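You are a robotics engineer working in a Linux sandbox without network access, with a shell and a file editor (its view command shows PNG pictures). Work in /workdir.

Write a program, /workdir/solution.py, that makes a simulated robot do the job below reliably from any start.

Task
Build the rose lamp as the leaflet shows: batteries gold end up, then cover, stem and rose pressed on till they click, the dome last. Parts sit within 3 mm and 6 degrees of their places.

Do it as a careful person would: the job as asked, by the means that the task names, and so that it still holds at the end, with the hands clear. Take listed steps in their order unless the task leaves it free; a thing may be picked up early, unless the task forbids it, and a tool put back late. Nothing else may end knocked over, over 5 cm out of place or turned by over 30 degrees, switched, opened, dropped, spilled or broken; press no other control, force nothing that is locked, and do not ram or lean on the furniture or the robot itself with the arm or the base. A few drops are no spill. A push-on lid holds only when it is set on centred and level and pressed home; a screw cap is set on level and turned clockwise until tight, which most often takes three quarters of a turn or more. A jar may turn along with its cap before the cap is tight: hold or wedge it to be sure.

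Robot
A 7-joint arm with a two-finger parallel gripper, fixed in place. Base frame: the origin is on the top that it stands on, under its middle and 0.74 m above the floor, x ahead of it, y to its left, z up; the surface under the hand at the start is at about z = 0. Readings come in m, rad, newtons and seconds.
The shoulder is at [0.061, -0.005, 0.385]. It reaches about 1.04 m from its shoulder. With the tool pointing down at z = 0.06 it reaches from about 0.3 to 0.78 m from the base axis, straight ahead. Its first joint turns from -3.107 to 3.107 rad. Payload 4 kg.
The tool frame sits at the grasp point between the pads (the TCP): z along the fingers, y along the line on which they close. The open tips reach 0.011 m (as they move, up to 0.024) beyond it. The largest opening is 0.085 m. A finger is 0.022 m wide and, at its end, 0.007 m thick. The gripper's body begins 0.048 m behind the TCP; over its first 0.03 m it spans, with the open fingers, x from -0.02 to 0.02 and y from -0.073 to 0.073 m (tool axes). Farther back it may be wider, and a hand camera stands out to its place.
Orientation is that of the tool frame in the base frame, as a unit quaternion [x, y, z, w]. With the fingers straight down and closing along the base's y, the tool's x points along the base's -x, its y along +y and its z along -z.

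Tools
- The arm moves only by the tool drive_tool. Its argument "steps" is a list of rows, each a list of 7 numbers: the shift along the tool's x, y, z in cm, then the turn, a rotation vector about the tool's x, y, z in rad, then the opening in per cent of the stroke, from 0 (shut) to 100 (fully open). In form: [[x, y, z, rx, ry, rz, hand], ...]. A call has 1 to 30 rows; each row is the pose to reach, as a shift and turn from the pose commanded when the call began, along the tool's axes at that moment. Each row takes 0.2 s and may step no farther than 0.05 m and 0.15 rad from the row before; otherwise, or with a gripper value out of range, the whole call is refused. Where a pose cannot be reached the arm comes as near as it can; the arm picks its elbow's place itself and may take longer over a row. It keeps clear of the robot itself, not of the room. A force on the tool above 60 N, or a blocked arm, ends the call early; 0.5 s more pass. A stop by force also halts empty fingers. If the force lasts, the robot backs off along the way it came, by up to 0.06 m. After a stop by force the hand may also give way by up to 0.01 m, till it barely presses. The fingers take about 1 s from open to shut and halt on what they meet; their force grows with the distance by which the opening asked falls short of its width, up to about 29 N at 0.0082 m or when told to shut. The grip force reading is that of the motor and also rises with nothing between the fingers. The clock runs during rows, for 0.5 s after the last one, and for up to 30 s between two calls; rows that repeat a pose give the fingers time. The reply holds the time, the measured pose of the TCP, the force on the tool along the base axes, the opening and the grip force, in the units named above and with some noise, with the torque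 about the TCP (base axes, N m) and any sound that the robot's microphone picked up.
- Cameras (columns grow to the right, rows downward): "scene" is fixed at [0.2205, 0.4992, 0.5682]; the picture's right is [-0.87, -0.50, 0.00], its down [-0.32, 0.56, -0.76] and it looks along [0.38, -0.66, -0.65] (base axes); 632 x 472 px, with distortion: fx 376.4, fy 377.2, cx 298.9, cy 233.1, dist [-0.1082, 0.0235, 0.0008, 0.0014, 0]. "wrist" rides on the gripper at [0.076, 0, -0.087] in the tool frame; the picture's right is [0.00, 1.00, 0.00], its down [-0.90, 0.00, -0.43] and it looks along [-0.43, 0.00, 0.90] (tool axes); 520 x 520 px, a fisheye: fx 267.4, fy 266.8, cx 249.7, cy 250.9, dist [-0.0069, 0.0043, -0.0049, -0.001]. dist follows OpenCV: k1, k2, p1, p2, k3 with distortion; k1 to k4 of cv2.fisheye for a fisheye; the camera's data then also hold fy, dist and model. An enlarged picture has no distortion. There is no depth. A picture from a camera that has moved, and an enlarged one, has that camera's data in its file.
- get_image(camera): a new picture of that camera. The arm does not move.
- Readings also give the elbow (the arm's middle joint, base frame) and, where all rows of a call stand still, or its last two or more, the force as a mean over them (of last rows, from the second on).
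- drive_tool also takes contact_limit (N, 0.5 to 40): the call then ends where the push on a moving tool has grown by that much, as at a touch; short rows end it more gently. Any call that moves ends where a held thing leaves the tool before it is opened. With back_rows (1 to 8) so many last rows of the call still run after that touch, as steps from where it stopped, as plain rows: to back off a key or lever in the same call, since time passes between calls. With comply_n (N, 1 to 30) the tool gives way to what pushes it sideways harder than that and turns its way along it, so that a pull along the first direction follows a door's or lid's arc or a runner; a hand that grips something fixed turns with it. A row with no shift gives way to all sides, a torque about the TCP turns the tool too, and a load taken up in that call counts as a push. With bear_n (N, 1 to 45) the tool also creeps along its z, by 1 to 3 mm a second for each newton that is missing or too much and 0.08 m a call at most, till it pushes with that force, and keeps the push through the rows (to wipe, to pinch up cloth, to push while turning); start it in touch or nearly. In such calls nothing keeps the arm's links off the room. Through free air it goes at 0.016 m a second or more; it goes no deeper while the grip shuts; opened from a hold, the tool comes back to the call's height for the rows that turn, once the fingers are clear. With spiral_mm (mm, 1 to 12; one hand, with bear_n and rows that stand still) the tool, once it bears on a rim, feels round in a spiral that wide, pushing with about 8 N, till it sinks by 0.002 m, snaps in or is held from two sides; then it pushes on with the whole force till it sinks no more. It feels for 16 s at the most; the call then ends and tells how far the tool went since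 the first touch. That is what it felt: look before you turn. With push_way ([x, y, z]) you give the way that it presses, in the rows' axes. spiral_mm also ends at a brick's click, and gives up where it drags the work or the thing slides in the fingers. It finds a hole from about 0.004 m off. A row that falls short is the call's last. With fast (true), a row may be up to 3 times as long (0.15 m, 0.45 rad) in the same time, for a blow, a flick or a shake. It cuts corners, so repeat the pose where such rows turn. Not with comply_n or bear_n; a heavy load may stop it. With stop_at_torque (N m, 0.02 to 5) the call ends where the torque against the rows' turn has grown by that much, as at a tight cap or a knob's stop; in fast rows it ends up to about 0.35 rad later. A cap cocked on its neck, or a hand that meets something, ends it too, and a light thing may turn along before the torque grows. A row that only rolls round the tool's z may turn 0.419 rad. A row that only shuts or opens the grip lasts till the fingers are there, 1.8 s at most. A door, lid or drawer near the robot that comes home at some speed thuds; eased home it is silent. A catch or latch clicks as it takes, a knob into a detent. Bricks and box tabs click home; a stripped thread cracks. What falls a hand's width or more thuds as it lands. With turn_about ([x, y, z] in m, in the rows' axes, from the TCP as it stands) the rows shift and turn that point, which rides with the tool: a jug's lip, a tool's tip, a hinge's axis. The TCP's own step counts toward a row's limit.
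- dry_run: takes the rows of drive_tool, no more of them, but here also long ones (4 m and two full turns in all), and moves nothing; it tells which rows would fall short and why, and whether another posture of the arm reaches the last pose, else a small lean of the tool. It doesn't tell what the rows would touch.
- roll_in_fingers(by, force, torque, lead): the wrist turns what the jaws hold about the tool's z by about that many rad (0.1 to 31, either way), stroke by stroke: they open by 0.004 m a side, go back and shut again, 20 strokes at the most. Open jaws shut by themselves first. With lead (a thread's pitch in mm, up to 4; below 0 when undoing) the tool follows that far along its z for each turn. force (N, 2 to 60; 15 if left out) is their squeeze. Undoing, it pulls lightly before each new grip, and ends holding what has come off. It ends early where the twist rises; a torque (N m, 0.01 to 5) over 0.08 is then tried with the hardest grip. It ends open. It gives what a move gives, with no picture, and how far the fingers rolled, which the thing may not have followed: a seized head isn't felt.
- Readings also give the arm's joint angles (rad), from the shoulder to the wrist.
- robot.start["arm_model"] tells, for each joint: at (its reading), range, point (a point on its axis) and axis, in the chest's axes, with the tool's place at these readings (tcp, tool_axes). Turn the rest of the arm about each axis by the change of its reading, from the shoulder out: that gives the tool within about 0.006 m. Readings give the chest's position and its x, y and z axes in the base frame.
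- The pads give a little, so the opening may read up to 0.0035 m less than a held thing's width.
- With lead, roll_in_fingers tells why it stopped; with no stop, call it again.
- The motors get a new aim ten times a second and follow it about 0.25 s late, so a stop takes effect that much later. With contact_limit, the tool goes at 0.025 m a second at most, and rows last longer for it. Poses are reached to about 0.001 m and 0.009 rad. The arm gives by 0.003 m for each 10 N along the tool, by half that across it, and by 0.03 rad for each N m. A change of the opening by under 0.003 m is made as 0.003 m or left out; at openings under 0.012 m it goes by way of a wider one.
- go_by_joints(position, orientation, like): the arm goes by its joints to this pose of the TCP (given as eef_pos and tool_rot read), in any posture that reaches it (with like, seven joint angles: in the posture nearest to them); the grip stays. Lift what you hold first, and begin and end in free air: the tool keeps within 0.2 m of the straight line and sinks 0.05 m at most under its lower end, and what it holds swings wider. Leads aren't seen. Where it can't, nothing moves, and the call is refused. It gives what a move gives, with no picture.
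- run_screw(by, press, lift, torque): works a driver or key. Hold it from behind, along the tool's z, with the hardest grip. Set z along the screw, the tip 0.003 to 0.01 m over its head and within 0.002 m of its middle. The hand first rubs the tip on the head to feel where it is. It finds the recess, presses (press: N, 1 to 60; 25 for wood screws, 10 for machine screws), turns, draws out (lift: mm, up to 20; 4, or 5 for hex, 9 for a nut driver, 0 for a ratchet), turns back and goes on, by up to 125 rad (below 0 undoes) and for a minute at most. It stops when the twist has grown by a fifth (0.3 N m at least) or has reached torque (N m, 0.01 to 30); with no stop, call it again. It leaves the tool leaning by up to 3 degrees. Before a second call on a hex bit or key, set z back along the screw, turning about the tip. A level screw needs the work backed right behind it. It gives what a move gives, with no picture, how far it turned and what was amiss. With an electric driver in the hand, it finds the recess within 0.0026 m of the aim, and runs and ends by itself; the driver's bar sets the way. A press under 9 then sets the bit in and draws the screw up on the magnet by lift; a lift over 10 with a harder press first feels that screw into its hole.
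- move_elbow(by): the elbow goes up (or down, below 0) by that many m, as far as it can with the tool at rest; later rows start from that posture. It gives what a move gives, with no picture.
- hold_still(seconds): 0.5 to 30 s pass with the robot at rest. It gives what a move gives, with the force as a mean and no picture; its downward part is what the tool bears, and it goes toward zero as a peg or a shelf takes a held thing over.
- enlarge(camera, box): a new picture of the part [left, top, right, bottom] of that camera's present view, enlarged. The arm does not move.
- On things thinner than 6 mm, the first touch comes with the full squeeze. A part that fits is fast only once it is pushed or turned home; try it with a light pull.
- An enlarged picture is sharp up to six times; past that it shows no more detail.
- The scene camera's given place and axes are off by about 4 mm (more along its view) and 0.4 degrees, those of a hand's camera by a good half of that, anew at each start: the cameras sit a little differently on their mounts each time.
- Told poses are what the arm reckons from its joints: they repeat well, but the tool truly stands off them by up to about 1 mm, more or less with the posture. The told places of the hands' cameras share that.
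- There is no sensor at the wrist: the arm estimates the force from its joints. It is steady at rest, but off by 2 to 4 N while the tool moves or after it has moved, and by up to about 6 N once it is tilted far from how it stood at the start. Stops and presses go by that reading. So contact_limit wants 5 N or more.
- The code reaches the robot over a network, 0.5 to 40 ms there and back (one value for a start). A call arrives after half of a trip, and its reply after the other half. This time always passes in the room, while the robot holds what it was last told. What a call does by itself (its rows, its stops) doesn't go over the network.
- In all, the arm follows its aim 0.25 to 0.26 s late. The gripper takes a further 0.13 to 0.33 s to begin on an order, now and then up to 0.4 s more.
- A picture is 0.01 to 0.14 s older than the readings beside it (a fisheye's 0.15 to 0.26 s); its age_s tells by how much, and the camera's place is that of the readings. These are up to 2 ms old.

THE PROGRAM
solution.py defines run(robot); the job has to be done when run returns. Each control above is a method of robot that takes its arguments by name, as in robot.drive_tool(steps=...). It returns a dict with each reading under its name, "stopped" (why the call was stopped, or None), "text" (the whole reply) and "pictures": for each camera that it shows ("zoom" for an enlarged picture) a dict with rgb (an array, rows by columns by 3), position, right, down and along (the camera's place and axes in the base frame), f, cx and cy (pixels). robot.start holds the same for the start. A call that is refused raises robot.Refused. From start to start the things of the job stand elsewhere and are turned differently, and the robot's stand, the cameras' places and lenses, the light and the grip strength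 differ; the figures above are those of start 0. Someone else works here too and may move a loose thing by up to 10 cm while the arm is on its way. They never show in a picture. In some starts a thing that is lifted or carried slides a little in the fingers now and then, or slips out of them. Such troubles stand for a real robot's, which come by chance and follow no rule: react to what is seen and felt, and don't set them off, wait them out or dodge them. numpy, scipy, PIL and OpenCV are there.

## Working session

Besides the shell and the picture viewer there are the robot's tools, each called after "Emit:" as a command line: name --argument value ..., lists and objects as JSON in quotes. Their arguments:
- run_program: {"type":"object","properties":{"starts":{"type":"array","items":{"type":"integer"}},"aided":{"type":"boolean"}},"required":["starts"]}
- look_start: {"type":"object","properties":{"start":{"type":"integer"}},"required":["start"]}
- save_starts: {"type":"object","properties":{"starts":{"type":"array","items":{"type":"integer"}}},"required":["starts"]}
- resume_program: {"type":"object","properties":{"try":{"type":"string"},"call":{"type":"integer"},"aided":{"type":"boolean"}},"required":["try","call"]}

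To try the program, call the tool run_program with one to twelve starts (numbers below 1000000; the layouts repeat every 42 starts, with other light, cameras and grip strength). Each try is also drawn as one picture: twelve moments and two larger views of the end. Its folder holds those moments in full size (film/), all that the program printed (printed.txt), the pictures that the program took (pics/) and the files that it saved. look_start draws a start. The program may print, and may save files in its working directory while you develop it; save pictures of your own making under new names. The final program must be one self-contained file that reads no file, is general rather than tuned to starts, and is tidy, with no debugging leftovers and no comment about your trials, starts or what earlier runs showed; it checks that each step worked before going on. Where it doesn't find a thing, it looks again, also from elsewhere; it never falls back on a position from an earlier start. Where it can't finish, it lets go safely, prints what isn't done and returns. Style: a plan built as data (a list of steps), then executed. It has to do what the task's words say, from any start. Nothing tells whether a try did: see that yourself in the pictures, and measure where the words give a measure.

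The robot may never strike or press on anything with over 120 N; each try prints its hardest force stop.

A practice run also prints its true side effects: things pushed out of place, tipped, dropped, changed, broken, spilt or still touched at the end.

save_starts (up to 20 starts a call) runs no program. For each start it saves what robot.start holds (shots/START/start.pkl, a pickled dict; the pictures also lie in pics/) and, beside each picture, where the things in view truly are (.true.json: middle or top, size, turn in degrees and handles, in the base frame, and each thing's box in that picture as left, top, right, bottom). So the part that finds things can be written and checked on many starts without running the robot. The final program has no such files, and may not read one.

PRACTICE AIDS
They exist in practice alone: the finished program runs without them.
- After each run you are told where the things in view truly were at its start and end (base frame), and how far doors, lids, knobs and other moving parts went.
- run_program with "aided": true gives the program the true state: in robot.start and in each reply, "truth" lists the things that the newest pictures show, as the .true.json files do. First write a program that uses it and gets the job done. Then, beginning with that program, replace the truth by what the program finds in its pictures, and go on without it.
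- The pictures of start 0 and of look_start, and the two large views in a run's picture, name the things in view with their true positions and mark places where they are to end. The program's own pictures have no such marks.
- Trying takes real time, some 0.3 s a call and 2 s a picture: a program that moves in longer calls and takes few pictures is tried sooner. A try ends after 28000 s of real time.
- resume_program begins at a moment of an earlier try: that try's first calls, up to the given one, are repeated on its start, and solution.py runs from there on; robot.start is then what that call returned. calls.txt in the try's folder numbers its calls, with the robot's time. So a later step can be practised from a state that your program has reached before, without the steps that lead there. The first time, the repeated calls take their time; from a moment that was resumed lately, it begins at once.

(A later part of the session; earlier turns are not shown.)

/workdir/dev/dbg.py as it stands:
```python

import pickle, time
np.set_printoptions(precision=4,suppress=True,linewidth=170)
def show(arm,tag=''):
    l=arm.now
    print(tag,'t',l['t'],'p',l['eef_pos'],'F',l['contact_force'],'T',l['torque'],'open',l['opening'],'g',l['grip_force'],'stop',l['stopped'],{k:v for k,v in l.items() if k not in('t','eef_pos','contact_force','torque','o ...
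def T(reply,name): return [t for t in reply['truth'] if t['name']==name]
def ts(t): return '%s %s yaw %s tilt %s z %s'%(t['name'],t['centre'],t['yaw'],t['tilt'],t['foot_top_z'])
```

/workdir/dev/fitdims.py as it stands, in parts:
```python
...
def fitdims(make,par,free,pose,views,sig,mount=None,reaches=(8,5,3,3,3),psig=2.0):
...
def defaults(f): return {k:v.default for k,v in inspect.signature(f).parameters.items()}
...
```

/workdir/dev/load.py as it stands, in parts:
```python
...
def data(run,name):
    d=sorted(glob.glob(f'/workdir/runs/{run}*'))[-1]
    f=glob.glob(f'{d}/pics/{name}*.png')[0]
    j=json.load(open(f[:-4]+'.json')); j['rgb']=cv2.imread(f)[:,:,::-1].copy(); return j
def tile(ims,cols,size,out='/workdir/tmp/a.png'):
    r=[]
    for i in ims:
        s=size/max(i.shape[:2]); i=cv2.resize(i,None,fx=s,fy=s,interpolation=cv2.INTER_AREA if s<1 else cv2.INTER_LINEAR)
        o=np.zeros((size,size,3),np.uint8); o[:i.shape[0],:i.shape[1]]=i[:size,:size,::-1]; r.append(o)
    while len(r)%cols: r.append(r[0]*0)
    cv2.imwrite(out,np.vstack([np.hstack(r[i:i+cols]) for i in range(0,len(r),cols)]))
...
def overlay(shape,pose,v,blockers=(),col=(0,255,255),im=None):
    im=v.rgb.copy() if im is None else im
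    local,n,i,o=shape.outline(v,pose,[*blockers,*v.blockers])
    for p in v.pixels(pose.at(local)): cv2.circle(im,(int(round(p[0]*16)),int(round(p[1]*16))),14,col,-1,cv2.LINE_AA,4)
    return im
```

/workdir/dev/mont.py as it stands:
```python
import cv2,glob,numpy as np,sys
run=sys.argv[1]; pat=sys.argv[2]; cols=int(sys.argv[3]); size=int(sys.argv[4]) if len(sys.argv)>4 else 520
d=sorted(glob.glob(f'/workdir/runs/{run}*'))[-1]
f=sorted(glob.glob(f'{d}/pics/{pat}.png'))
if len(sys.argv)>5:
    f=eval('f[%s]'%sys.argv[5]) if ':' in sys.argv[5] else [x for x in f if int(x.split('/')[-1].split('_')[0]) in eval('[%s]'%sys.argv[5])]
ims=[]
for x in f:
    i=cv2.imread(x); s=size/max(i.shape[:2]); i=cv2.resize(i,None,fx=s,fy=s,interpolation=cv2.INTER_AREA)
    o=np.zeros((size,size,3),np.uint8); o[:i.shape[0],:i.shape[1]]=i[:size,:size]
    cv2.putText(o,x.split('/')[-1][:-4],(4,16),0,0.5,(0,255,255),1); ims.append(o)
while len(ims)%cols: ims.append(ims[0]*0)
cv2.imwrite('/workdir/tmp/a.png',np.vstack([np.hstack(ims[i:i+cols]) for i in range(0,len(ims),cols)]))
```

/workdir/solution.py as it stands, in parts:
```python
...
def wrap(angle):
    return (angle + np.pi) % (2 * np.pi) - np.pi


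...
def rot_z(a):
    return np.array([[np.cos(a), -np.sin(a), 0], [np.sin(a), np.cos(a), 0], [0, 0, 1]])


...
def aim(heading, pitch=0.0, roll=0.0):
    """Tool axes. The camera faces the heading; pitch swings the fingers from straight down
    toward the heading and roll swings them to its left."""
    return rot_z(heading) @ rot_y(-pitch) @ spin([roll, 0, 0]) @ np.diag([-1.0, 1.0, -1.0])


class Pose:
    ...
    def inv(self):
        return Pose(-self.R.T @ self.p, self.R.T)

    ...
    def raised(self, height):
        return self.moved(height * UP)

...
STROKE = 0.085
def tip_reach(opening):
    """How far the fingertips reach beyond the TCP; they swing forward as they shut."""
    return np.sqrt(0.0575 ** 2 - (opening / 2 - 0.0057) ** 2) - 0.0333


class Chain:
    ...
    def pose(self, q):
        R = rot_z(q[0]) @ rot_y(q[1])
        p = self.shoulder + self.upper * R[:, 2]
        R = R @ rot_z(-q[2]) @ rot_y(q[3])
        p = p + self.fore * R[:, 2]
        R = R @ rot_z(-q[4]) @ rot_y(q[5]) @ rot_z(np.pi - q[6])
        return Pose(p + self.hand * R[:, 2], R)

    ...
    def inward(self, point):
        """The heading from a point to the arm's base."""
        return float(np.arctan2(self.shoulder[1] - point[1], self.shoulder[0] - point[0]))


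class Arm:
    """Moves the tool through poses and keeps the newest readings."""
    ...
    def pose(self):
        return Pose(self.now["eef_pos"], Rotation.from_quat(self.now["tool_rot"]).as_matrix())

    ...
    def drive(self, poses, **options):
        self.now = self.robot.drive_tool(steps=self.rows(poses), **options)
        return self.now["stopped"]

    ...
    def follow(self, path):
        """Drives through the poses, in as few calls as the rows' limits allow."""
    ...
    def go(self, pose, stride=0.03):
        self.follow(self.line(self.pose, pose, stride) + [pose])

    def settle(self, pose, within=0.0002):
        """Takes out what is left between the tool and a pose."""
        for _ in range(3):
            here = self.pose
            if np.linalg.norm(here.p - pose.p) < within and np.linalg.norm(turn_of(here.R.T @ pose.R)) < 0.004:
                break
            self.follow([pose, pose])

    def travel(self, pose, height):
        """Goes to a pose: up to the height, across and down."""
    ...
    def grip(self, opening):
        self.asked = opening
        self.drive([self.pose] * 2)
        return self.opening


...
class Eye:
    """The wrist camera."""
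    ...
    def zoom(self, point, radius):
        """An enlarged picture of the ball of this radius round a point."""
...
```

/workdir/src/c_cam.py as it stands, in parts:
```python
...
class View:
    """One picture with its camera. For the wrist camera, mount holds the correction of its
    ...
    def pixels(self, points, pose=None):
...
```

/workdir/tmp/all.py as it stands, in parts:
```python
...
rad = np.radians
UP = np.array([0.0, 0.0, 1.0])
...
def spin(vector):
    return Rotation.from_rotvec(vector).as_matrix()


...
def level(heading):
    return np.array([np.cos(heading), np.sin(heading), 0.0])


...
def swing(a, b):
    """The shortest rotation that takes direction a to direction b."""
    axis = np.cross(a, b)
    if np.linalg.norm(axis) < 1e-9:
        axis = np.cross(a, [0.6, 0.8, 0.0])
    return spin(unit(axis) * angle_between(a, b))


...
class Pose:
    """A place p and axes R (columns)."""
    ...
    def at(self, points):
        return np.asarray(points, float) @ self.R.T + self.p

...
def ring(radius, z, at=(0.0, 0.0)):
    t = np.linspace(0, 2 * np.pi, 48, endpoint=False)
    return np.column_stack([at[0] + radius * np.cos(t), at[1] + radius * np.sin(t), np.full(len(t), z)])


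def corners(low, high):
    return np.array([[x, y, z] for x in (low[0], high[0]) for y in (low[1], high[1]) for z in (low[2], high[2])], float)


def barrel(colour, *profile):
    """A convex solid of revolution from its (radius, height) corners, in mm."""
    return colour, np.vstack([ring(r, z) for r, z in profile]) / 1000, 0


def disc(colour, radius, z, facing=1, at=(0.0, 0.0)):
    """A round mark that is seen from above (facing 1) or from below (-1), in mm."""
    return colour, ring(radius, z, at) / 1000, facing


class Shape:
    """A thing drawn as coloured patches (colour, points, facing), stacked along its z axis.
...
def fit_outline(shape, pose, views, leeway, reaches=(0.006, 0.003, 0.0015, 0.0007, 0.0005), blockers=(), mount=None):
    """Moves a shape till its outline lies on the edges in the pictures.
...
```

View /workdir/tmp/a.png

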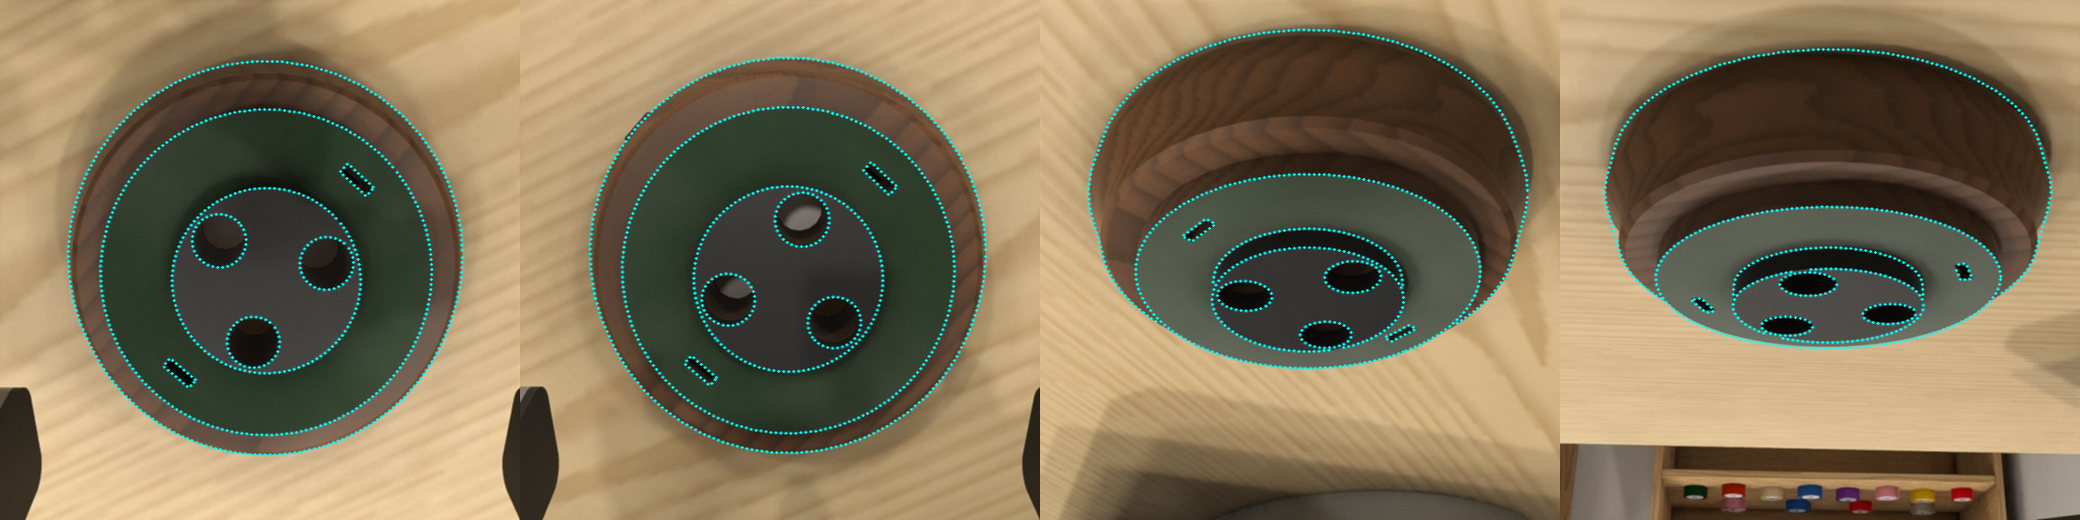

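```bash
cd /workdir/dev; cat > fit2.py <<'E'
from fitdims import *
m=pickle.load(open('/workdir/tmp/m27.pkl','rb')); ims=[]
def stem(r=6,z0=11,z1=33,rp=2.9,rl=2.6,top=44,bot=0):
    return Shape(barrel('steel',(rp-.6,bot),(rp,bot+.8),(rp,z0)),barrel('green',(r,z0),(r,z1-2),(r-.5,z1)),barrel('white',(rl,z1),(rl,top-1.2),(rl-1,top)))
vs=[View(data('007',n),m) for n in ('039','045')]
for sgn in (1,):
    u=level(rad(39))*sgn
    P=Pose(np.array([0.387,0.388,0.006])-u*0.022,swing(UP,u))
    P,q=fit_outline(stem(),P,vs,(Pose(P.at([0,0,.022])),[.005,.005,.002,.1,.1,.2])); print(q,P.at([0,0,.022]),P.axis)
sh,P=fitdims(stem,defaults(stem),['r','z0','z1','rp','rl','top'],P,vs,np.array([.005,.005,.002,.05,.05,.05]),psig=1)
ims+=[overlay(sh,P,v) for v in vs]
def batt(r=7,zg=33,top=49.5,rn=2.6,zn=50.5):
    return Shape(barrel('navy',(r-.5,0),(r,.6),(r,zg)),barrel('gold',(r,zg),(r,top-.6),(r-.6,top)),barrel('steel',(rn,top),(rn,zn)))
vs=[View(data('007','063'),m)]
P=Pose([0.454,0.404,0]); P,q=fit_outline(batt(),P,vs,[.005,.005,.001,1e-4,1e-4,1e-4]); print(q,P.p)
sh,P=fitdims(batt,defaults(batt),['r','zg','top','rn','zn'],P,vs,np.array([.002,.002,.0002,1e-4,1e-4,1e-4]),psig=1)
ims+=[overlay(sh,P,v) for v in vs]
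def cover(r=30,z1=30,r2=24,rb=5,rh=3.2,top=37):
    return Shape(barrel('green',(r,0),(r,z1),(r2,top)),disc('gold',rb,top+.1))
vs=[View(data('007','057'),m),View(data('006','034'),m),View(data('006','028'),m)]
P=Pose([0.615,0.163,0.018]); P,q=fit_outline(cover(),P,vs,[.005,.005,.001,1e-4,1e-4,1e-4]); print(q,P.p)
sh,P=fitdims(cover,defaults(cover),['r','z1','r2','rb','top'],P,vs,np.array([.002,.002,.0002,1e-4,1e-4,1e-4]))
ims+=[overlay(sh,P,v) for v in vs[:1]]
vs=[View(data('008','015'))]
P=Pose([0.651,0.056,0.018]); P,q=fit_outline(cover(),P,vs,[.005,.005,.003,1e-4,1e-4,1e-4]); print(q,P.p)
sh,P=fitdims(cover,defaults(cover),['z1','r2','rb','top'],P,vs,np.array([.002,.002,.002,1e-4,1e-4,1e-4]))
ims+=[overlay(sh,P,v) for v in vs[:1]]
def rose(rs=8,zs=11,r1=13,z1=13,r2=19,z2=21,r3=20.5,z3=30,r4=17,z4=38,rh=2.9):
    return Shape(barrel('green',(rs,0),(rs,zs)),disc('hole',rh,-.01,-1),barrel('red',(rs,zs),(r1,z1),(r2,z2),(r3,z3),(r4,z4),(8,40)))
vs=[View(data('008',n)) for n in('021','025')]
P=Pose([0.812,0.19,0.04],spin([np.pi,0,0])); P,q=fit_outline(rose(),P,vs,[.005,.005,.003,1e-4,1e-4,1e-4]); print(q,P.p)
sh,P=fitdims(rose,defaults(rose),['rs','zs','r1','r2','r3','r4','z4','rh'],P,vs,np.array([.002,.002,.002,1e-4,1e-4,1e-4]),reaches=(12,8,8,6))
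ims+=[overlay(sh,P,v) for v in vs]
vs=[View(data('007','051'),m),View(data('006','033'),m),View(data('006','026'),m)]
P=Pose([0.55,0.218,0.018]); P,q=fit_outline(rose(),P,vs,[.005,.005,.001,1e-4,1e-4,1e-4]); print(q,P.p)
sh,P=fitdims(rose,defaults(rose),['rs','zs','r1','r2','r3','r4','z4'],P,vs,np.array([.002,.002,.0002,1e-4,1e-4,1e-4]),reaches=(12,8,8,6))
ims+=[overlay(sh,P,v) for v in vs[:2]]
def dome(rn0=5.5,zn0=122,rn1=4.5,zk=129,rk=9,top=143):
    return Shape(barrel('gold',(rn0,zn0),(rn1,zk)),barrel('gold',(rk-2,zk),(rk,zk+2),(rk,top-2),(rk-2,top)))
vs=[View(data('008',n)) for n in('029','030','034')]
P=Pose([0.345,-0.129,0]); P,q=fit_outline(dome(),P,vs,[.005,.005,.003,1e-4,1e-4,1e-4]); print(q,P.p)
sh,P=fitdims(dome,defaults(dome),['rn0','zn0','rn1','zk','rk'],P,vs,np.array([.002,.002,.002,1e-4,1e-4,1e-4]))
ims+=[overlay(sh,P,v) for v in vs]
for k,v in enumerate(vs):
    for r,z in ((52,0),(52,4),(51,95),(40,115)):
        for p in v.pixels(P.at(ring(r,z)/1000)): cv2.circle(ims[-3+k],tuple(np.round(p).astype(int)),1,(255,0,255),-1)
tile(ims,4,480)
E
python3 fit2.py
```

```text
0.625 [0.3874 0.3886 0.0061] [ 0.7731  0.6341 -0.0173]
median res 0.09344244434904725 {'r': 6.03, 'z0': 10.85, 'z1': 32.96, 'rp': 2.29, 'rl': 2.48, 'top': 43.28} [0.3705 0.3748 0.0063] [-52.4824  74.0327   6.1278]
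0.592274678111588 [0.4543 0.4054 0.0001]
median res 0.09657628089465134 {'r': 6.97, 'zg': 33.1, 'top': 49.27, 'rn': 2.32, 'zn': 49.9} [0.4544 0.4053 0.0001] [ 0.0002 -0.0954 -0.    ]
0.23076923076923078 [0.6151 0.163  0.014 ]
median res 0.23881951797608197 {'r': 29.12, 'z1': 30.13, 'r2': 24.65, 'rb': 5.48, 'top': 37.14} [0.6158 0.1636 0.0135] [0.0007 0.0004 0.0001]
0.6156583629893239 [0.6518 0.0566 0.0196]
median res 0.10751171488737998 {'z1': 28.17, 'r2': 24.26, 'rb': 5.62, 'top': 37.15} [0.6517 0.0567 0.0197] [ 0.0016 -0.0004  0.    ]
0.1811320754716981 [0.8097 0.1879 0.0444]
median res 1.039141626499432 {'rs': 8.93, 'zs': 11.48, 'r1': 14.92, 'r2': 19.19, 'r3': 22.6, 'r4': 13.61, 'z4': 39.1, 'rh': 2.58} [0.8096 0.1884 0.0436] [-179.993     0.0001   -1.2915]
0.14666666666666667 [0.5499 0.2199 0.0179]
median res 0.6606761314714361 {'rs': 8.76, 'zs': 11.01, 'r1': 13.16, 'r2': 20.9, 'r3': 21.52, 'r4': 14.78, 'z4': 37.51} [0.5499 0.2192 0.018 ] [-0.0025  0.0016  0.0001]
0.38596491228070173 [ 0.346  -0.1284  0.0026]
median res 0.1946435838386655 {'rn0': 5.9, 'zn0': 121.05, 'rn1': 4.43, 'zk': 130.25, 'rk': 9.89} [ 0.3459 -0.1289  0.0019] [-0.0002 -0.0006 -0.    ]
```

View /workdir/tmp/a.png

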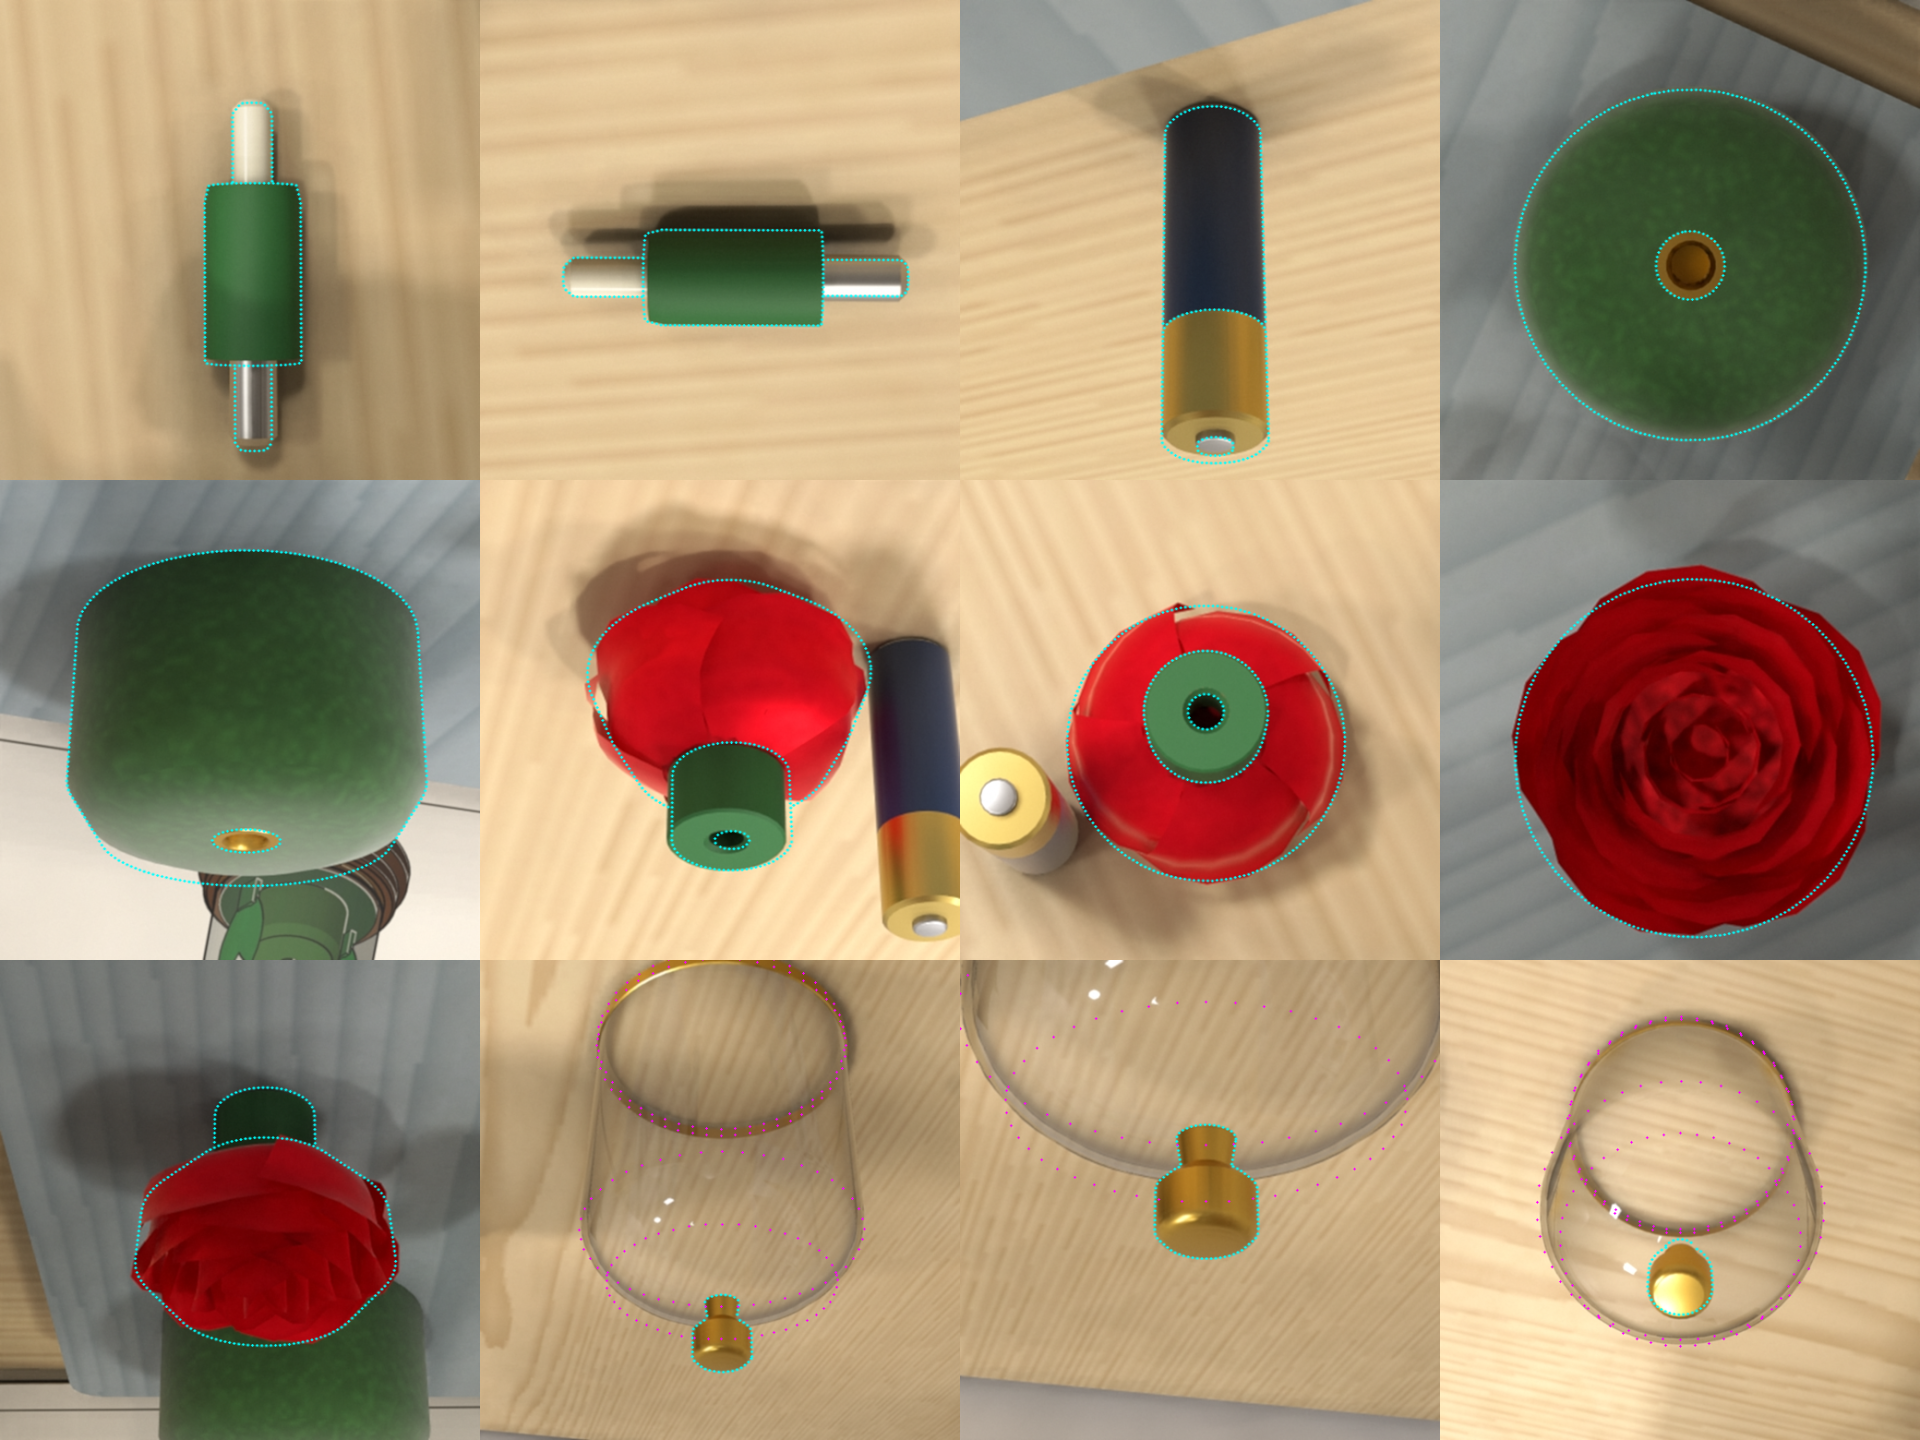

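```bash
cd /workdir; cat > src/e_kit.py <<'E'


# ---------------------------------------------------------------- the kit (mm, from each part's foot)

FELT, DECK, LEDGE, BOARD_TOP = 0.034, 0.040, 0.0255, 0.018
WELLS = [0.0175 * level(rad(t)) for t in (90, 210, 330)]
SLOTS = [np.array([x, 0.0, 0.0]) for x in (-0.038, 0.038)]
BLADE = np.array([(7.2, 22.8), (10.3, 26.6), (14.2, 31.8), (17.3, 37.8), (19.4, 44.3), (20.1, 50.8), (19.5, 57.8),
                  (17.7, 64.6), (13.6, 72.0), (6.8, 67.1), (2.4, 61.3)])


def block(colour, low, high, facing=0):
    return colour, corners(low, high) / 1000, facing


def blades():
    yz = np.vstack([BLADE, [(0, 57.1)], BLADE[::-1] * [-1, 1]])
    return "green", np.column_stack([np.zeros(len(yz)), yz]) / 1000, None


SHAPES = {
    "base": Shape(barrel("brown", (62, 0), (63, 3), (63, 10), (58, 25.5)), barrel("brown", (47.5, 25.5), (47.5, 34)),
                  disc("green", 47.5, 34), barrel("hole", (26.2, 34), (26.2, 40)), disc("grey", 26.2, 40),
                  *[disc("hole", 7.4, 40.01, 1, 1000 * well[:2]) for well in WELLS],
                  *[block("hole", (1000 * x - 1.6, -5, 34.01), (1000 * x + 1.6, 5, 34.01), 1) for x, _, _ in SLOTS]),
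    "battery": Shape(barrel("navy", (6.5, 0), (7, 0.6), (7, 33)), barrel("gold", (7, 33), (7, 48.4), (6.4, 49)),
                     barrel("steel", (2.6, 49), (2.6, 50.4))),
    "cover": Shape(barrel("green", (30, 0), (30, 28), (24, 34.5), (5.5, 37)), disc("gold", 5.5, 37.1)),
    "stem": Shape(barrel("steel", (2.3, 0), (2.9, 0.8), (2.9, 11)), barrel("green", (6, 11), (6, 31), (5.5, 33)),
                  barrel("white", (2.5, 33), (2.5, 42.6), (1.5, 43.8))),
    "leaf": Shape(blades(), block("green", (-2, -7, 12), (2, 7, 26)), block("green", (-1.3, -4.6, 0), (1.3, 4.6, 12))),
    "rose": Shape(barrel("green", (9, 0), (9, 11)), disc("hole", 2.7, -0.01, -1),
                  barrel("red", (9, 11), (14, 13), (20, 21), (21.3, 30), (15, 38), (8, 40))),
    "dome": Shape(barrel("gold", (5.9, 121), (4.5, 130)), barrel("gold", (8, 130), (10, 132), (10, 141), (8, 143))),
}
E
cat > dev/e4.py <<'E'
def run(robot):
    a=Arm(robot); e=Eye(a); ch=a.chain
    tr={}
    for t in robot.start['truth']: tr.setdefault(t['name'],[]).append(t)
    def tp(t): return Pose([*t['centre'][:2],t['foot_top_z'][0]],rot_z(rad(t['yaw'])))
    B=tp(tr['lamp base'][0]); h=ch.inward(B.p)
    def still(): a.follow([a.pose])
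    views=[]
    for dh,z in ((-2.1,0.12),(-1,0.22),(0,0.12),(2.1,0.12)):
        a.travel(Pose(B.p+z*UP,aim(h+dh)),0.2 if not views else 0); still(); views.append(e.zoom(B.p+0.03*UP,0.06))
    B,q=fit_outline(SHAPES['base'],B,views,[.005,.005,5e-4,1e-5,1e-5,.05],mount=e.mount); print('base',B.p,np.degrees(B.yaw),q,e.mount)
    def look(kind,P,mid,r,R,hgt=0.1):
        vs=[]
        for dh in (1.2,0):
            a.travel(Pose(P.p+UP*(mid+hgt),rot_z(dh)@R),0.2 if dh else 0); still(); vs.append(e.zoom(P.p+mid*UP,r))
        P2,q=fit_outline(SHAPES[kind],P,vs,[.004,.004,.001,1e-4,1e-4,.05 if kind=='leaf' else 1e-4]); print(kind,P.p,P2.p,q); return P2
    def job(kind,name,P,mid,r,width,tipz,goal,entry,force,R=None,Rg=None):
        R=aim(ch.inward(P.p)) if R is None else R
        P=look(kind,P,mid,r,R,0.08)
        G=Pose(P.p+UP*(tipz+tip_reach(width)),R)
        a.asked=min(STROKE,width+0.02)
        a.go(G.raised(0.02)); a.go(G,0.01); a.settle(G); show(a,'at'); a.grip(0); show(a,'grip')
        hold=a.pose.inv()@P
        a.go(G.raised(0.03),0.01); show(a,'lift')
        Rg=aim(h) if Rg is None else Rg
        W=Pose(goal-Rg@hold.p,Rg)
        a.travel(W.raised(entry+0.02),0.2 if kind!='dome' else 0.3); a.go(W.raised(entry+0.003),0.01); a.settle(W.raised(entry+0.003)); show(a,'over'); print('  err',a.pose.p-W.p)
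        e.zoom(a.pose.at(hold.p)+UP*mid*0.5,r+0.01)
        for f in force:
            a.drive([a.pose]*10,bear_n=f); show(a,'bear %s'%f); print('  rel',a.pose.p-W.p)
        v=e.zoom(a.pose.at(hold.p)+UP*mid*0.5,r+0.01)
        a.grip(min(STROKE,width+0.008)); show(a,'open')
        a.go(a.pose.raised(0.08))
        r=robot.enlarge(camera='wrist',box=[130,130,390,390]); print([ts(t) for t in T(r,name)])
        a.asked=STROKE
    for t,w in zip(tr['battery'],WELLS):
        w=B.at(w); d=np.arctan2(*(w-B.p)[1::-1]); d=d if abs(wrap(d-h))<np.pi/2 else d+np.pi
        job('battery','battery',tp(t),0.03,0.03,0.014,0.037,w+UP*0.006,0.034,(6,6,10),Rg=aim(d))
    job('cover','battery cover',tp(tr['battery cover'][0]),0.02,0.04,0.06,0.01,B.p+UP*FELT,0.026,(5,10,15,20,30))
    job('stem','light stem',tp(tr['light stem'][0]),0.025,0.025,0.012,0.018,B.p+UP*0.060,0.011,(5,10,15,20,30))
    for t,s in zip(tr['leaf pick'],SLOTS):
        P=tp(t); d=P.yaw+np.pi/2; d=d if abs(wrap(d-ch.inward(P.p)))<np.pi/2 else d+np.pi
        g=B.yaw+np.pi/2; g=g if abs(wrap(g-h))<np.pi/2 else g+np.pi
        job('leaf','leaf pick',P,0.04,0.04,0.002,0.052,B.at(s)+UP*0.022,0.012,(5,10),aim(d),aim(g))
    job('rose','lamp rose',tp(tr['lamp rose'][0]),0.025,0.03,0.04,0.018,B.p+UP*0.093,0.011,(5,10,15,20,30),Rg=aim(g+np.pi/2 if abs(wrap(g+np.pi/2-h))<np.pi/2 else g-np.pi/2)@spin([0,0,np.pi/2]))
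    job('dome','lamp dome',tp(tr['lamp dome'][0]),0.135,0.03,0.02,0.125,B.p+UP*LEDGE,0.11,(5,5,5,5,10))
    robot.enlarge(camera='scene',box=[330,230,500,380])
E
cat > build.sh <<'E'
#!/bin/bash
cd /workdir; cat src/*.py "$@" > solution.py; python3 -m py_compile solution.py
E
chmod +x build.sh; ./build.sh dev/dbg.py dev/e4.py
```

```text
(no output)
```

Emit:
run_program --starts '[8]' --aided true

```text
start 8: the program ran to its end; ended at 359 s after 253 calls; force stops 0; side effects: none; picture: runs/009_start8/film.png
truly, at the start (base frame, m): lamp base middle [0.335, 0.173, 0.02], turned 4.0 degrees; battery middle [0.599, 0.414, 0.025], turned 151.0 degrees; battery middle [0.412, 0.43, 0.025], turned -96.0 degrees; battery middle [0.447, 0.352, 0.025], turned 88.0 degrees; leaf pick middle [0.64, 0.286, 0.042], turned -135.0 degrees; leaf pick middle [0.598, 0.244, 0.042], turned -135.0 degrees; lamp dome middle [0.401, -0.036, 0.072], turned -125.0 degrees; battery cover middle [0.615, 0.163, 0.037], turned -135.0 degrees; light stem middle [0.516, 0.262, 0.029], turned -135.0 degrees; lamp rose middle [0.574, 0.467, 0.02], turned -168.0 degrees; rose lamp leaflet middle [0.693, 0.007, 0.133], turned -135.0 degrees
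truly, at the end (base frame, m): lamp base middle [0.335, 0.174, 0.02], turned 4.0 degrees; leaf pick middle [0.296, 0.171, 0.058], turned 4.0 degrees; leaf pick middle [0.373, 0.176, 0.058], turned 3.0 degrees; lamp dome middle [0.335, 0.174, 0.099], turned -85.0 degrees; battery cover middle [0.335, 0.174, 0.053], turned -119.0 degrees; light stem middle [0.335, 0.174, 0.082], turned -134.0 degrees; lamp rose middle [0.335, 0.174, 0.113], turned 63.0 degrees; lamp parts board middle [0.576, 0.265, 0.009], turned -135.0 degrees; rose lamp leaflet middle [0.693, 0.007, 0.133], turned -135.0 degrees
3 0.0001 0.0082]
bear 15 t 309.9 p [0.3347, 0.1716, 0.1365] F [-0.8, -1.5, 12.8] T [-0.12, 0.05, 0.22] open 0.0429 g 30.5 stop None {'mean force': [-1.04, -1.12, 11.95], 'heard': 'snap'}
  rel [ 0.0003 -0.0004  0.0027]
bear 20 t 312.4 p [0.3349, 0.1719, 0.1362] F [-1.2, -2.1, 20.4] T [-0.02, -0.12, 0.16] open 0.0429 g 30.4 stop None {'mean force': [-1.44, -1.93, 19.43]}
  rel [ 0.0005 -0.0001  0.0024]
bear 30 t 314.9 p [0.3351, 0.1727, 0.136] F [-2.8, -2.1, 30.4] T [-0.13, -0.13, 0.2] open 0.0429 g 30.8 stop None {'mean force': [-2.54, -2.26, 29.32]}
  rel [0.0007 0.0007 0.0022]
open t 317.1 p [0.3344, 0.1724, 0.1365] F [0.2, -1.2, 1.9] T [-0.01, -0.16, 0.2] open 0.048 g 0.0 stop None {'mean force': [0.11, -1.02, 2.0]}
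['lamp rose [0.335, 0.174, 0.113] yaw 63.0 tilt 1 z [0.093, 0.134]']
dome [ 0.401 -0.036  0.   ] [ 0.4003 -0.0366 -0.0006] 0.45454545454545453
at t 333.4 p [0.4001, -0.0369, 0.1481] F [-0.5, -1.6, 1.0] T [0.15, -0.32, 0.1] open 0.0399 g 0.1 stop None {}
grip t 334.9 p [0.4002, -0.0369, 0.1481] F [-0.3, -1.8, 0.9] T [0.14, -0.31, 0.13] open 0.0195 g 30.8 stop None {'mean force': [-0.4, -1.67, 1.12]}
lift t 336.5 p [0.4, -0.0362, 0.1785] F [1.8, -0.9, -3.0] T [-0.06, -0.06, 0.02] open 0.0195 g 31.2 stop None {}
over t 343.4 p [0.3349, 0.1725, 0.2874] F [0.5, -1.2, 0.5] T [0.12, 0.0, -0.19] open 0.0195 g 31.1 stop None {}
  err [0.0001 0.0006 0.1127]
bear 5 t 346.0 p [0.3347, 0.172, 0.2802] F [0.3, -0.1, 0.1] T [-0.25, 0.06, 0.25] open 0.0195 g 30.7 stop None {'mean force': [0.35, 0.24, 0.46]}
  rel [-0.0001  0.0001  0.1055]
bear 5 t 348.5 p [0.3347, 0.1722, 0.2728] F [1.3, 0.3, 0.5] T [-0.14, -0.07, 0.19] open 0.0195 g 30.7 stop None {'mean force': [1.11, 0.44, 0.37]}
  rel [-0.0001  0.0003  0.0981]
bear 5 t 351.0 p [0.3343, 0.1719, 0.2616] F [0.4, 1.9, -2.4] T [-0.42, -0.07, 0.33] open 0.0195 g 30.6 stop None {'mean force': [0.64, 0.0, -0.75]}
  rel [-0.0005  0.      0.0869]
bear 5 t 353.6 p [0.3344, 0.1717, 0.2463] F [0.0, 1.1, 0.9] T [-0.52, -0.11, 0.11] open 0.0195 g 30.8 stop None {'mean force': [0.85, 0.81, -0.51]}
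  rel [-0.0004 -0.0002  0.0716]
bear 10 t 356.1 p [0.3345, 0.1713, 0.2214] F [0.4, -0.9, -1.2] T [-0.18, 0.01, 0.3] open 0.0195 g 30.7 stop None {'mean force': [0.66, 0.19, -0.54]}
  rel [-0.0003 -0.0006  0.0467]
open t 357.4 p [0.3353, 0.1719, 0.2215] F [0.7, -1.0, -0.4] T [-0.14, -0.07, 0.13] open 0.0285 g 0.1 stop None {'mean force': [0.69, -0.94, -0.64]}
['lamp dome [0.335, 0.174, 0.099] yaw -85.0 tilt 0 z [0.027, 0.17]']
```

```bash
cd /workdir; cat runs/009*/printed.txt | sed -e "s/T \[[^]]*\] //; s/stop None //; s/p \[[^]]*\] //; s/'mean force'/mf/" | grep -v "^at \|^lift\|^open\|^over" | tr -d '\n' | sed -e 's/\(bear\|grip\|\[.b\|\[.l\|  err\)/\n\1/g' | cut -c1-260 | head -90; python3 dev/mont.py 009 '*zoom' 8 245 4:
```

```text
base [0.3343 0.1722 0.0005] 3.7351457142489557 0.8430613460393092 [ 0.0006 -0.0005  0.0004  0.0049 -0.0029  0.0022]battery [0.599 0.414 0.   ] [ 0.5988  0.4123 -0.0002] 0.467005076142132
grip t 33.3 F [-0.3, 0.7, 0.6] open 0.0141 g 30.7 {mf: [-0.14, 0.58, 0.61]}
  err [ 0.0003 -0.0006  0.0368]
bear 6 t 45.6 F [1.0, 0.6, 0.9] open 0.0141 g 30.7 {mf: [1.31, 0.59, 0.62]}  rel [ 0.0002 -0.0005  0.0213]
bear 6 t 48.1 F [0.0, 0.3, 1.0] open 0.0141 g 30.5 {mf: [0.45, 1.06, 0.32]}  rel [ 0.0007 -0.0002  0.0064]
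bear 10 t 50.6 F [-1.6, -0.3, 9.8] open 0.0141 g 31.2 {mf: [-1.38, -0.32, 6.9]}  rel [ 0.0012  0.0001 -0.0003]
['battery [0.334, 0.191, 0.031] yaw -153.0 tilt 0 z [0.006, 0.057]', 'battery [0.412, 0.43, 0.025] yaw -96.0 tilt 0 z [0.0, 0.051]', 'battery [0.447, 0.352, 0.025] yaw 88.0 tilt 0 z [0.0, 0.051]']battery [0.412 0.43  0.   ] [ 0.4116  0.4289 -0.0001] 0.53846153
grip t 69.1 F [1.0, -0.6, 0.4] open 0.0141 g 30.8 {mf: [1.04, -0.72, 0.15]}
  err [0.0005 0.0006 0.0372]
bear 6 t 81.0 F [0.8, -0.9, 2.6] open 0.0141 g 30.9 {mf: [0.53, -0.63, 1.44]}  rel [0.0001 0.0004 0.0265]
bear 6 t 83.5 F [0.0, -0.6, 1.4] open 0.0141 g 30.6 {mf: [0.4, -0.39, 1.36]}  rel [0.0004 0.0001 0.0181]
bear 10 t 86.0 F [-1.0, -1.1, 11.6] open 0.0141 g 31.1 {mf: [-0.46, -0.39, 3.17]}  rel [ 0.0006 -0.0003 -0.0007]
['battery [0.334, 0.191, 0.031] yaw -153.0 tilt 0 z [0.006, 0.057]', 'battery [0.32, 0.163, 0.031] yaw -112.0 tilt 0 z [0.006, 0.057]', 'battery [0.447, 0.352, 0.025] yaw 88.0 tilt 0 z [0.0, 0.051]']battery [0.447 0.352 0.   ] [0.4471 0.3507 0.0005] 0.47461928
grip t 104.4 F [-0.1, -1.8, -0.4] open 0.0144 g 30.0 {mf: [-0.17, -1.88, -0.42]}
  err [0.0005 0.0003 0.0366]
bear 6 t 116.4 F [-0.3, -0.8, 1.1] open 0.0141 g 30.5 {mf: [-1.01, -1.29, 1.29]}  rel [ 0.0003 -0.0006  0.0259]
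bear 6 t 118.9 F [-0.2, -1.9, 2.5] open 0.0141 g 30.8 {mf: [0.18, -1.97, 1.21]}  rel [ 0.0004 -0.0004  0.0146]
bear 10 t 121.5 F [-1.7, -2.9, 5.6] open 0.0141 g 30.7 {mf: [-0.42, -1.94, 2.41]}  rel [ 0.0003 -0.0006  0.0002]
['battery [0.334, 0.192, 0.031] yaw -153.0 tilt 0 z [0.006, 0.057]', 'battery [0.32, 0.164, 0.031] yaw -112.0 tilt 0 z [0.006, 0.057]', 'battery [0.351, 0.166, 0.031] yaw 20.0 tilt 0 z [0.006, 0.057]']cover [0.615 0.163 0.018] [0.6138 0.1608 0.0161] 0.34423407
grip t 141.0 F [0.4, -1.1, 4.7] open 0.0603 g 30.3 {mf: [0.42, -1.2, 3.19]}
  err [0.0008 0.0003 0.0297]
bear 5 t 153.0 F [1.1, 0.4, 1.7] open 0.0603 g 30.5 {mf: [1.12, 0.46, 1.46]}  rel [0.0007 0.0002 0.0215]
bear 10 t 155.6 F [-0.2, -0.4, 3.7] open 0.0603 g 30.5 {mf: [-0.28, -0.21, 1.45]}  rel [0.0007 0.0006 0.0037]
bear 15 t 158.1 F [-2.1, -2.3, 15.7] open 0.0603 g 30.3 {mf: [-1.91, -2.35, 12.3]}  rel [-0.0005 -0.0002 -0.0014]
bear 20 t 160.6 F [-2.4, -3.3, 17.9] open 0.0603 g 31.4 {mf: [-2.65, -2.83, 18.0], 'heard': 'snap'}  rel [-0.0005 -0.0003 -0.0037]
bear 30 t 163.1 F [-2.5, -3.4, 30.7] open 0.0603 g 30.7 {mf: [-2.33, -3.38, 25.65]}  rel [ 0.0008  0.0003 -0.0113]
['battery cover [0.335, 0.173, 0.053] yaw -119.0 tilt 0 z [0.034, 0.071]']stem [0.516 0.262 0.007] [0.5159 0.2606 0.0079] 0.8626760563380281
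grip t 182.1 F [-1.6, -0.4, 1.6] open 0.012 g 31.0 {mf: [-1.6, -0.44, 1.72]}
  err [-0.0002  0.0001  0.0135]
bear 5 t 193.2 F [-0.9, 0.7, 4.4] open 0.012 g 30.8 {mf: [-0.76, 1.22, 3.41]}  rel [0.0003 0.0001 0.0088]
bear 10 t 195.7 F [-0.9, 0.0, 9.5] open 0.012 g 30.2 {mf: [-0.75, 0.1, 7.94]}  rel [0.0002 0.0001 0.0054]
bear 15 t 198.2 F [0.8, -2.3, 13.6] open 0.012 g 31.1 {mf: [-0.13, -1.15, 12.21], 'heard': 'snap'}  rel [0.0006 0.0001 0.0007]
bear 20 t 200.7 F [-0.2, -1.1, 18.7] open 0.012 g 30.8 {mf: [0.2, -1.44, 18.71]}  rel [ 0.0008  0.0007 -0.0014]
bear 30 t 203.2 F [0.0, -2.7, 28.8] open 0.0123 g 30.8 {mf: [0.08, -2.5, 25.69]}  rel [ 0.0014  0.0009 -0.0081]
['light stem [0.335, 0.174, 0.082] yaw -134.0 tilt 1 z [0.06, 0.105]']leaf [0.64  0.286 0.006] [0.6395 0.2849 0.0066] 0.5607476635514018
grip t 222.3 F [-0.9, 0.3, 1.7] open 0.0021 g 24.0 {mf: [-0.76, 0.31, 1.48]}
  err [-0.0002 -0.      0.0151]
bear 5 t 235.8 F [-0.1, -0.7, 1.3] open 0.0021 g 24.5 {mf: [-0.01, -0.69, 2.52]}  rel [-0.     -0.0004  0.0096]
bear 10 t 238.3 F [0.6, -0.4, 7.5] open 0.0021 g 24.7 {mf: [0.43, -0.47, 5.95]}  rel [-0.0003 -0.0002  0.0002]
['leaf pick [0.296, 0.171, 0.058] yaw 4.0 tilt 0 z [0.022, 0.094]', 'leaf pick [0.597, 0.244, 0.042] yaw -135.0 tilt 0 z [0.006, 0.078]']leaf [0.598 0.244 0.006] [0.597  0.2425 0.0062] 0.5734597156398105
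grip t 256.4 F [-0.4, -0.3, 0.8] open 0.0021 g 24.9 {mf: [-0.44, -0.46, 0.87]}
  err [ 0.0002 -0.      0.0148]
bear 5 t 269.9 F [-0.1, 0.3, 4.4] open 0.0021 g 24.5 {mf: [0.57, 0.0, 2.76]}  rel [ 0.0002 -0.      0.0103]
bear 10 t 272.4 F [-0.1, 0.4, 9.7] open 0.0021 g 24.9 {mf: [0.26, 0.11, 5.03]}  rel [ 0.0002  0.0003 -0.    ]
['leaf pick [0.296, 0.171, 0.058] yaw 4.0 tilt 0 z [0.022, 0.094]', 'leaf pick [0.373, 0.176, 0.058] yaw 3.0 tilt 0 z [0.022, 0.094]']rose [0.574 0.467 0.   ] [0.574  0.4667 0.0027] 0.25109170305676853
grip t 291.1 F [-0.2, -1.6, 0.1] open 0.0429 g 30.8 {mf: [-0.33, -1.49, 0.09]}
  err [-0.0002 -0.0002  0.014 ]
bear 5 t 304.8 F [-1.8, -1.5, 4.7] open 0.0429 g 30.5 {mf: [-1.94, -1.61, 3.88]}  rel [-0.0001  0.0001  0.0112]
bear 10 t 307.4 F [-1.1, -1.4, 9.8] open 0.0429 g 30.5 {mf: [-1.31, -1.37, 8.47]}  rel [0.0003 0.0001 0.0082]
bear 15 t 309.9 F [-0.8, -1.5, 12.8] open 0.0429 g 30.5 {mf: [-1.04, -1.12, 11.95], 'heard': 'snap'}  rel [ 0.0003 -0.0004  0.0027]
bear 20 t 312.4 F [-1.2, -2.1, 20.4] open 0.0429 g 30.4 {mf: [-1.44, -1.93, 19.43]}  rel [ 0.0005 -0.0001  0.0024]
bear 30 t 314.9 F [-2.8, -2.1, 30.4] open 0.0429 g 30.8 {mf: [-2.54, -2.26, 29.32]}  rel [0.0007 0.0007 0.0022]
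['lamp rose [0.335, 0.174, 0.113] yaw 63.0 tilt 1 z [0.093, 0.134]']dome [ 0.401 -0.036  0.   ] [ 0.4003 -0.0366 -0.0006] 0.45454545454545453
grip t 334.9 F [-0.3, -1.8, 0.9] open 0.0195 g 30.8 {mf: [-0.4, -1.67, 1.12]}
  err [0.0001 0.0006 0.1127]
bear 5 t 346.0 F [0.3, -0.1, 0.1] open 0.0195 g 30.7 {mf: [0.35, 0.24, 0.46]}  rel [-0.0001  0.0001  0.1055]
bear 5 t 348.5 F [1.3, 0.3, 0.5] open 0.0195 g 30.7 {mf: [1.11, 0.44, 0.37]}  rel [-0.0001  0.0003  0.0981]
bear 5 t 351.0 F [0.4, 1.9, -2.4] open 0.0195 g 30.6 {mf: [0.64, 0.0, -0.75]}  rel [-0.0005  0.      0.0869]
bear 5 t 353.6 F [0.0, 1.1, 0.9] open 0.0195 g 30.8 {mf: [0.85, 0.81, -0.51]}  rel [-0.0004 -0.0002  0.0716]
bear 10 t 356.1 F [0.4, -0.9, -1.2] open 0.0195 g 30.7 {mf: [0.66, 0.19, -0.54]}  rel [-0.0003 -0.0006  0.0467]
['lamp dome [0.335, 0.174, 0.099] yaw -85.0 tilt 0 z [0.027, 0.17]']
```

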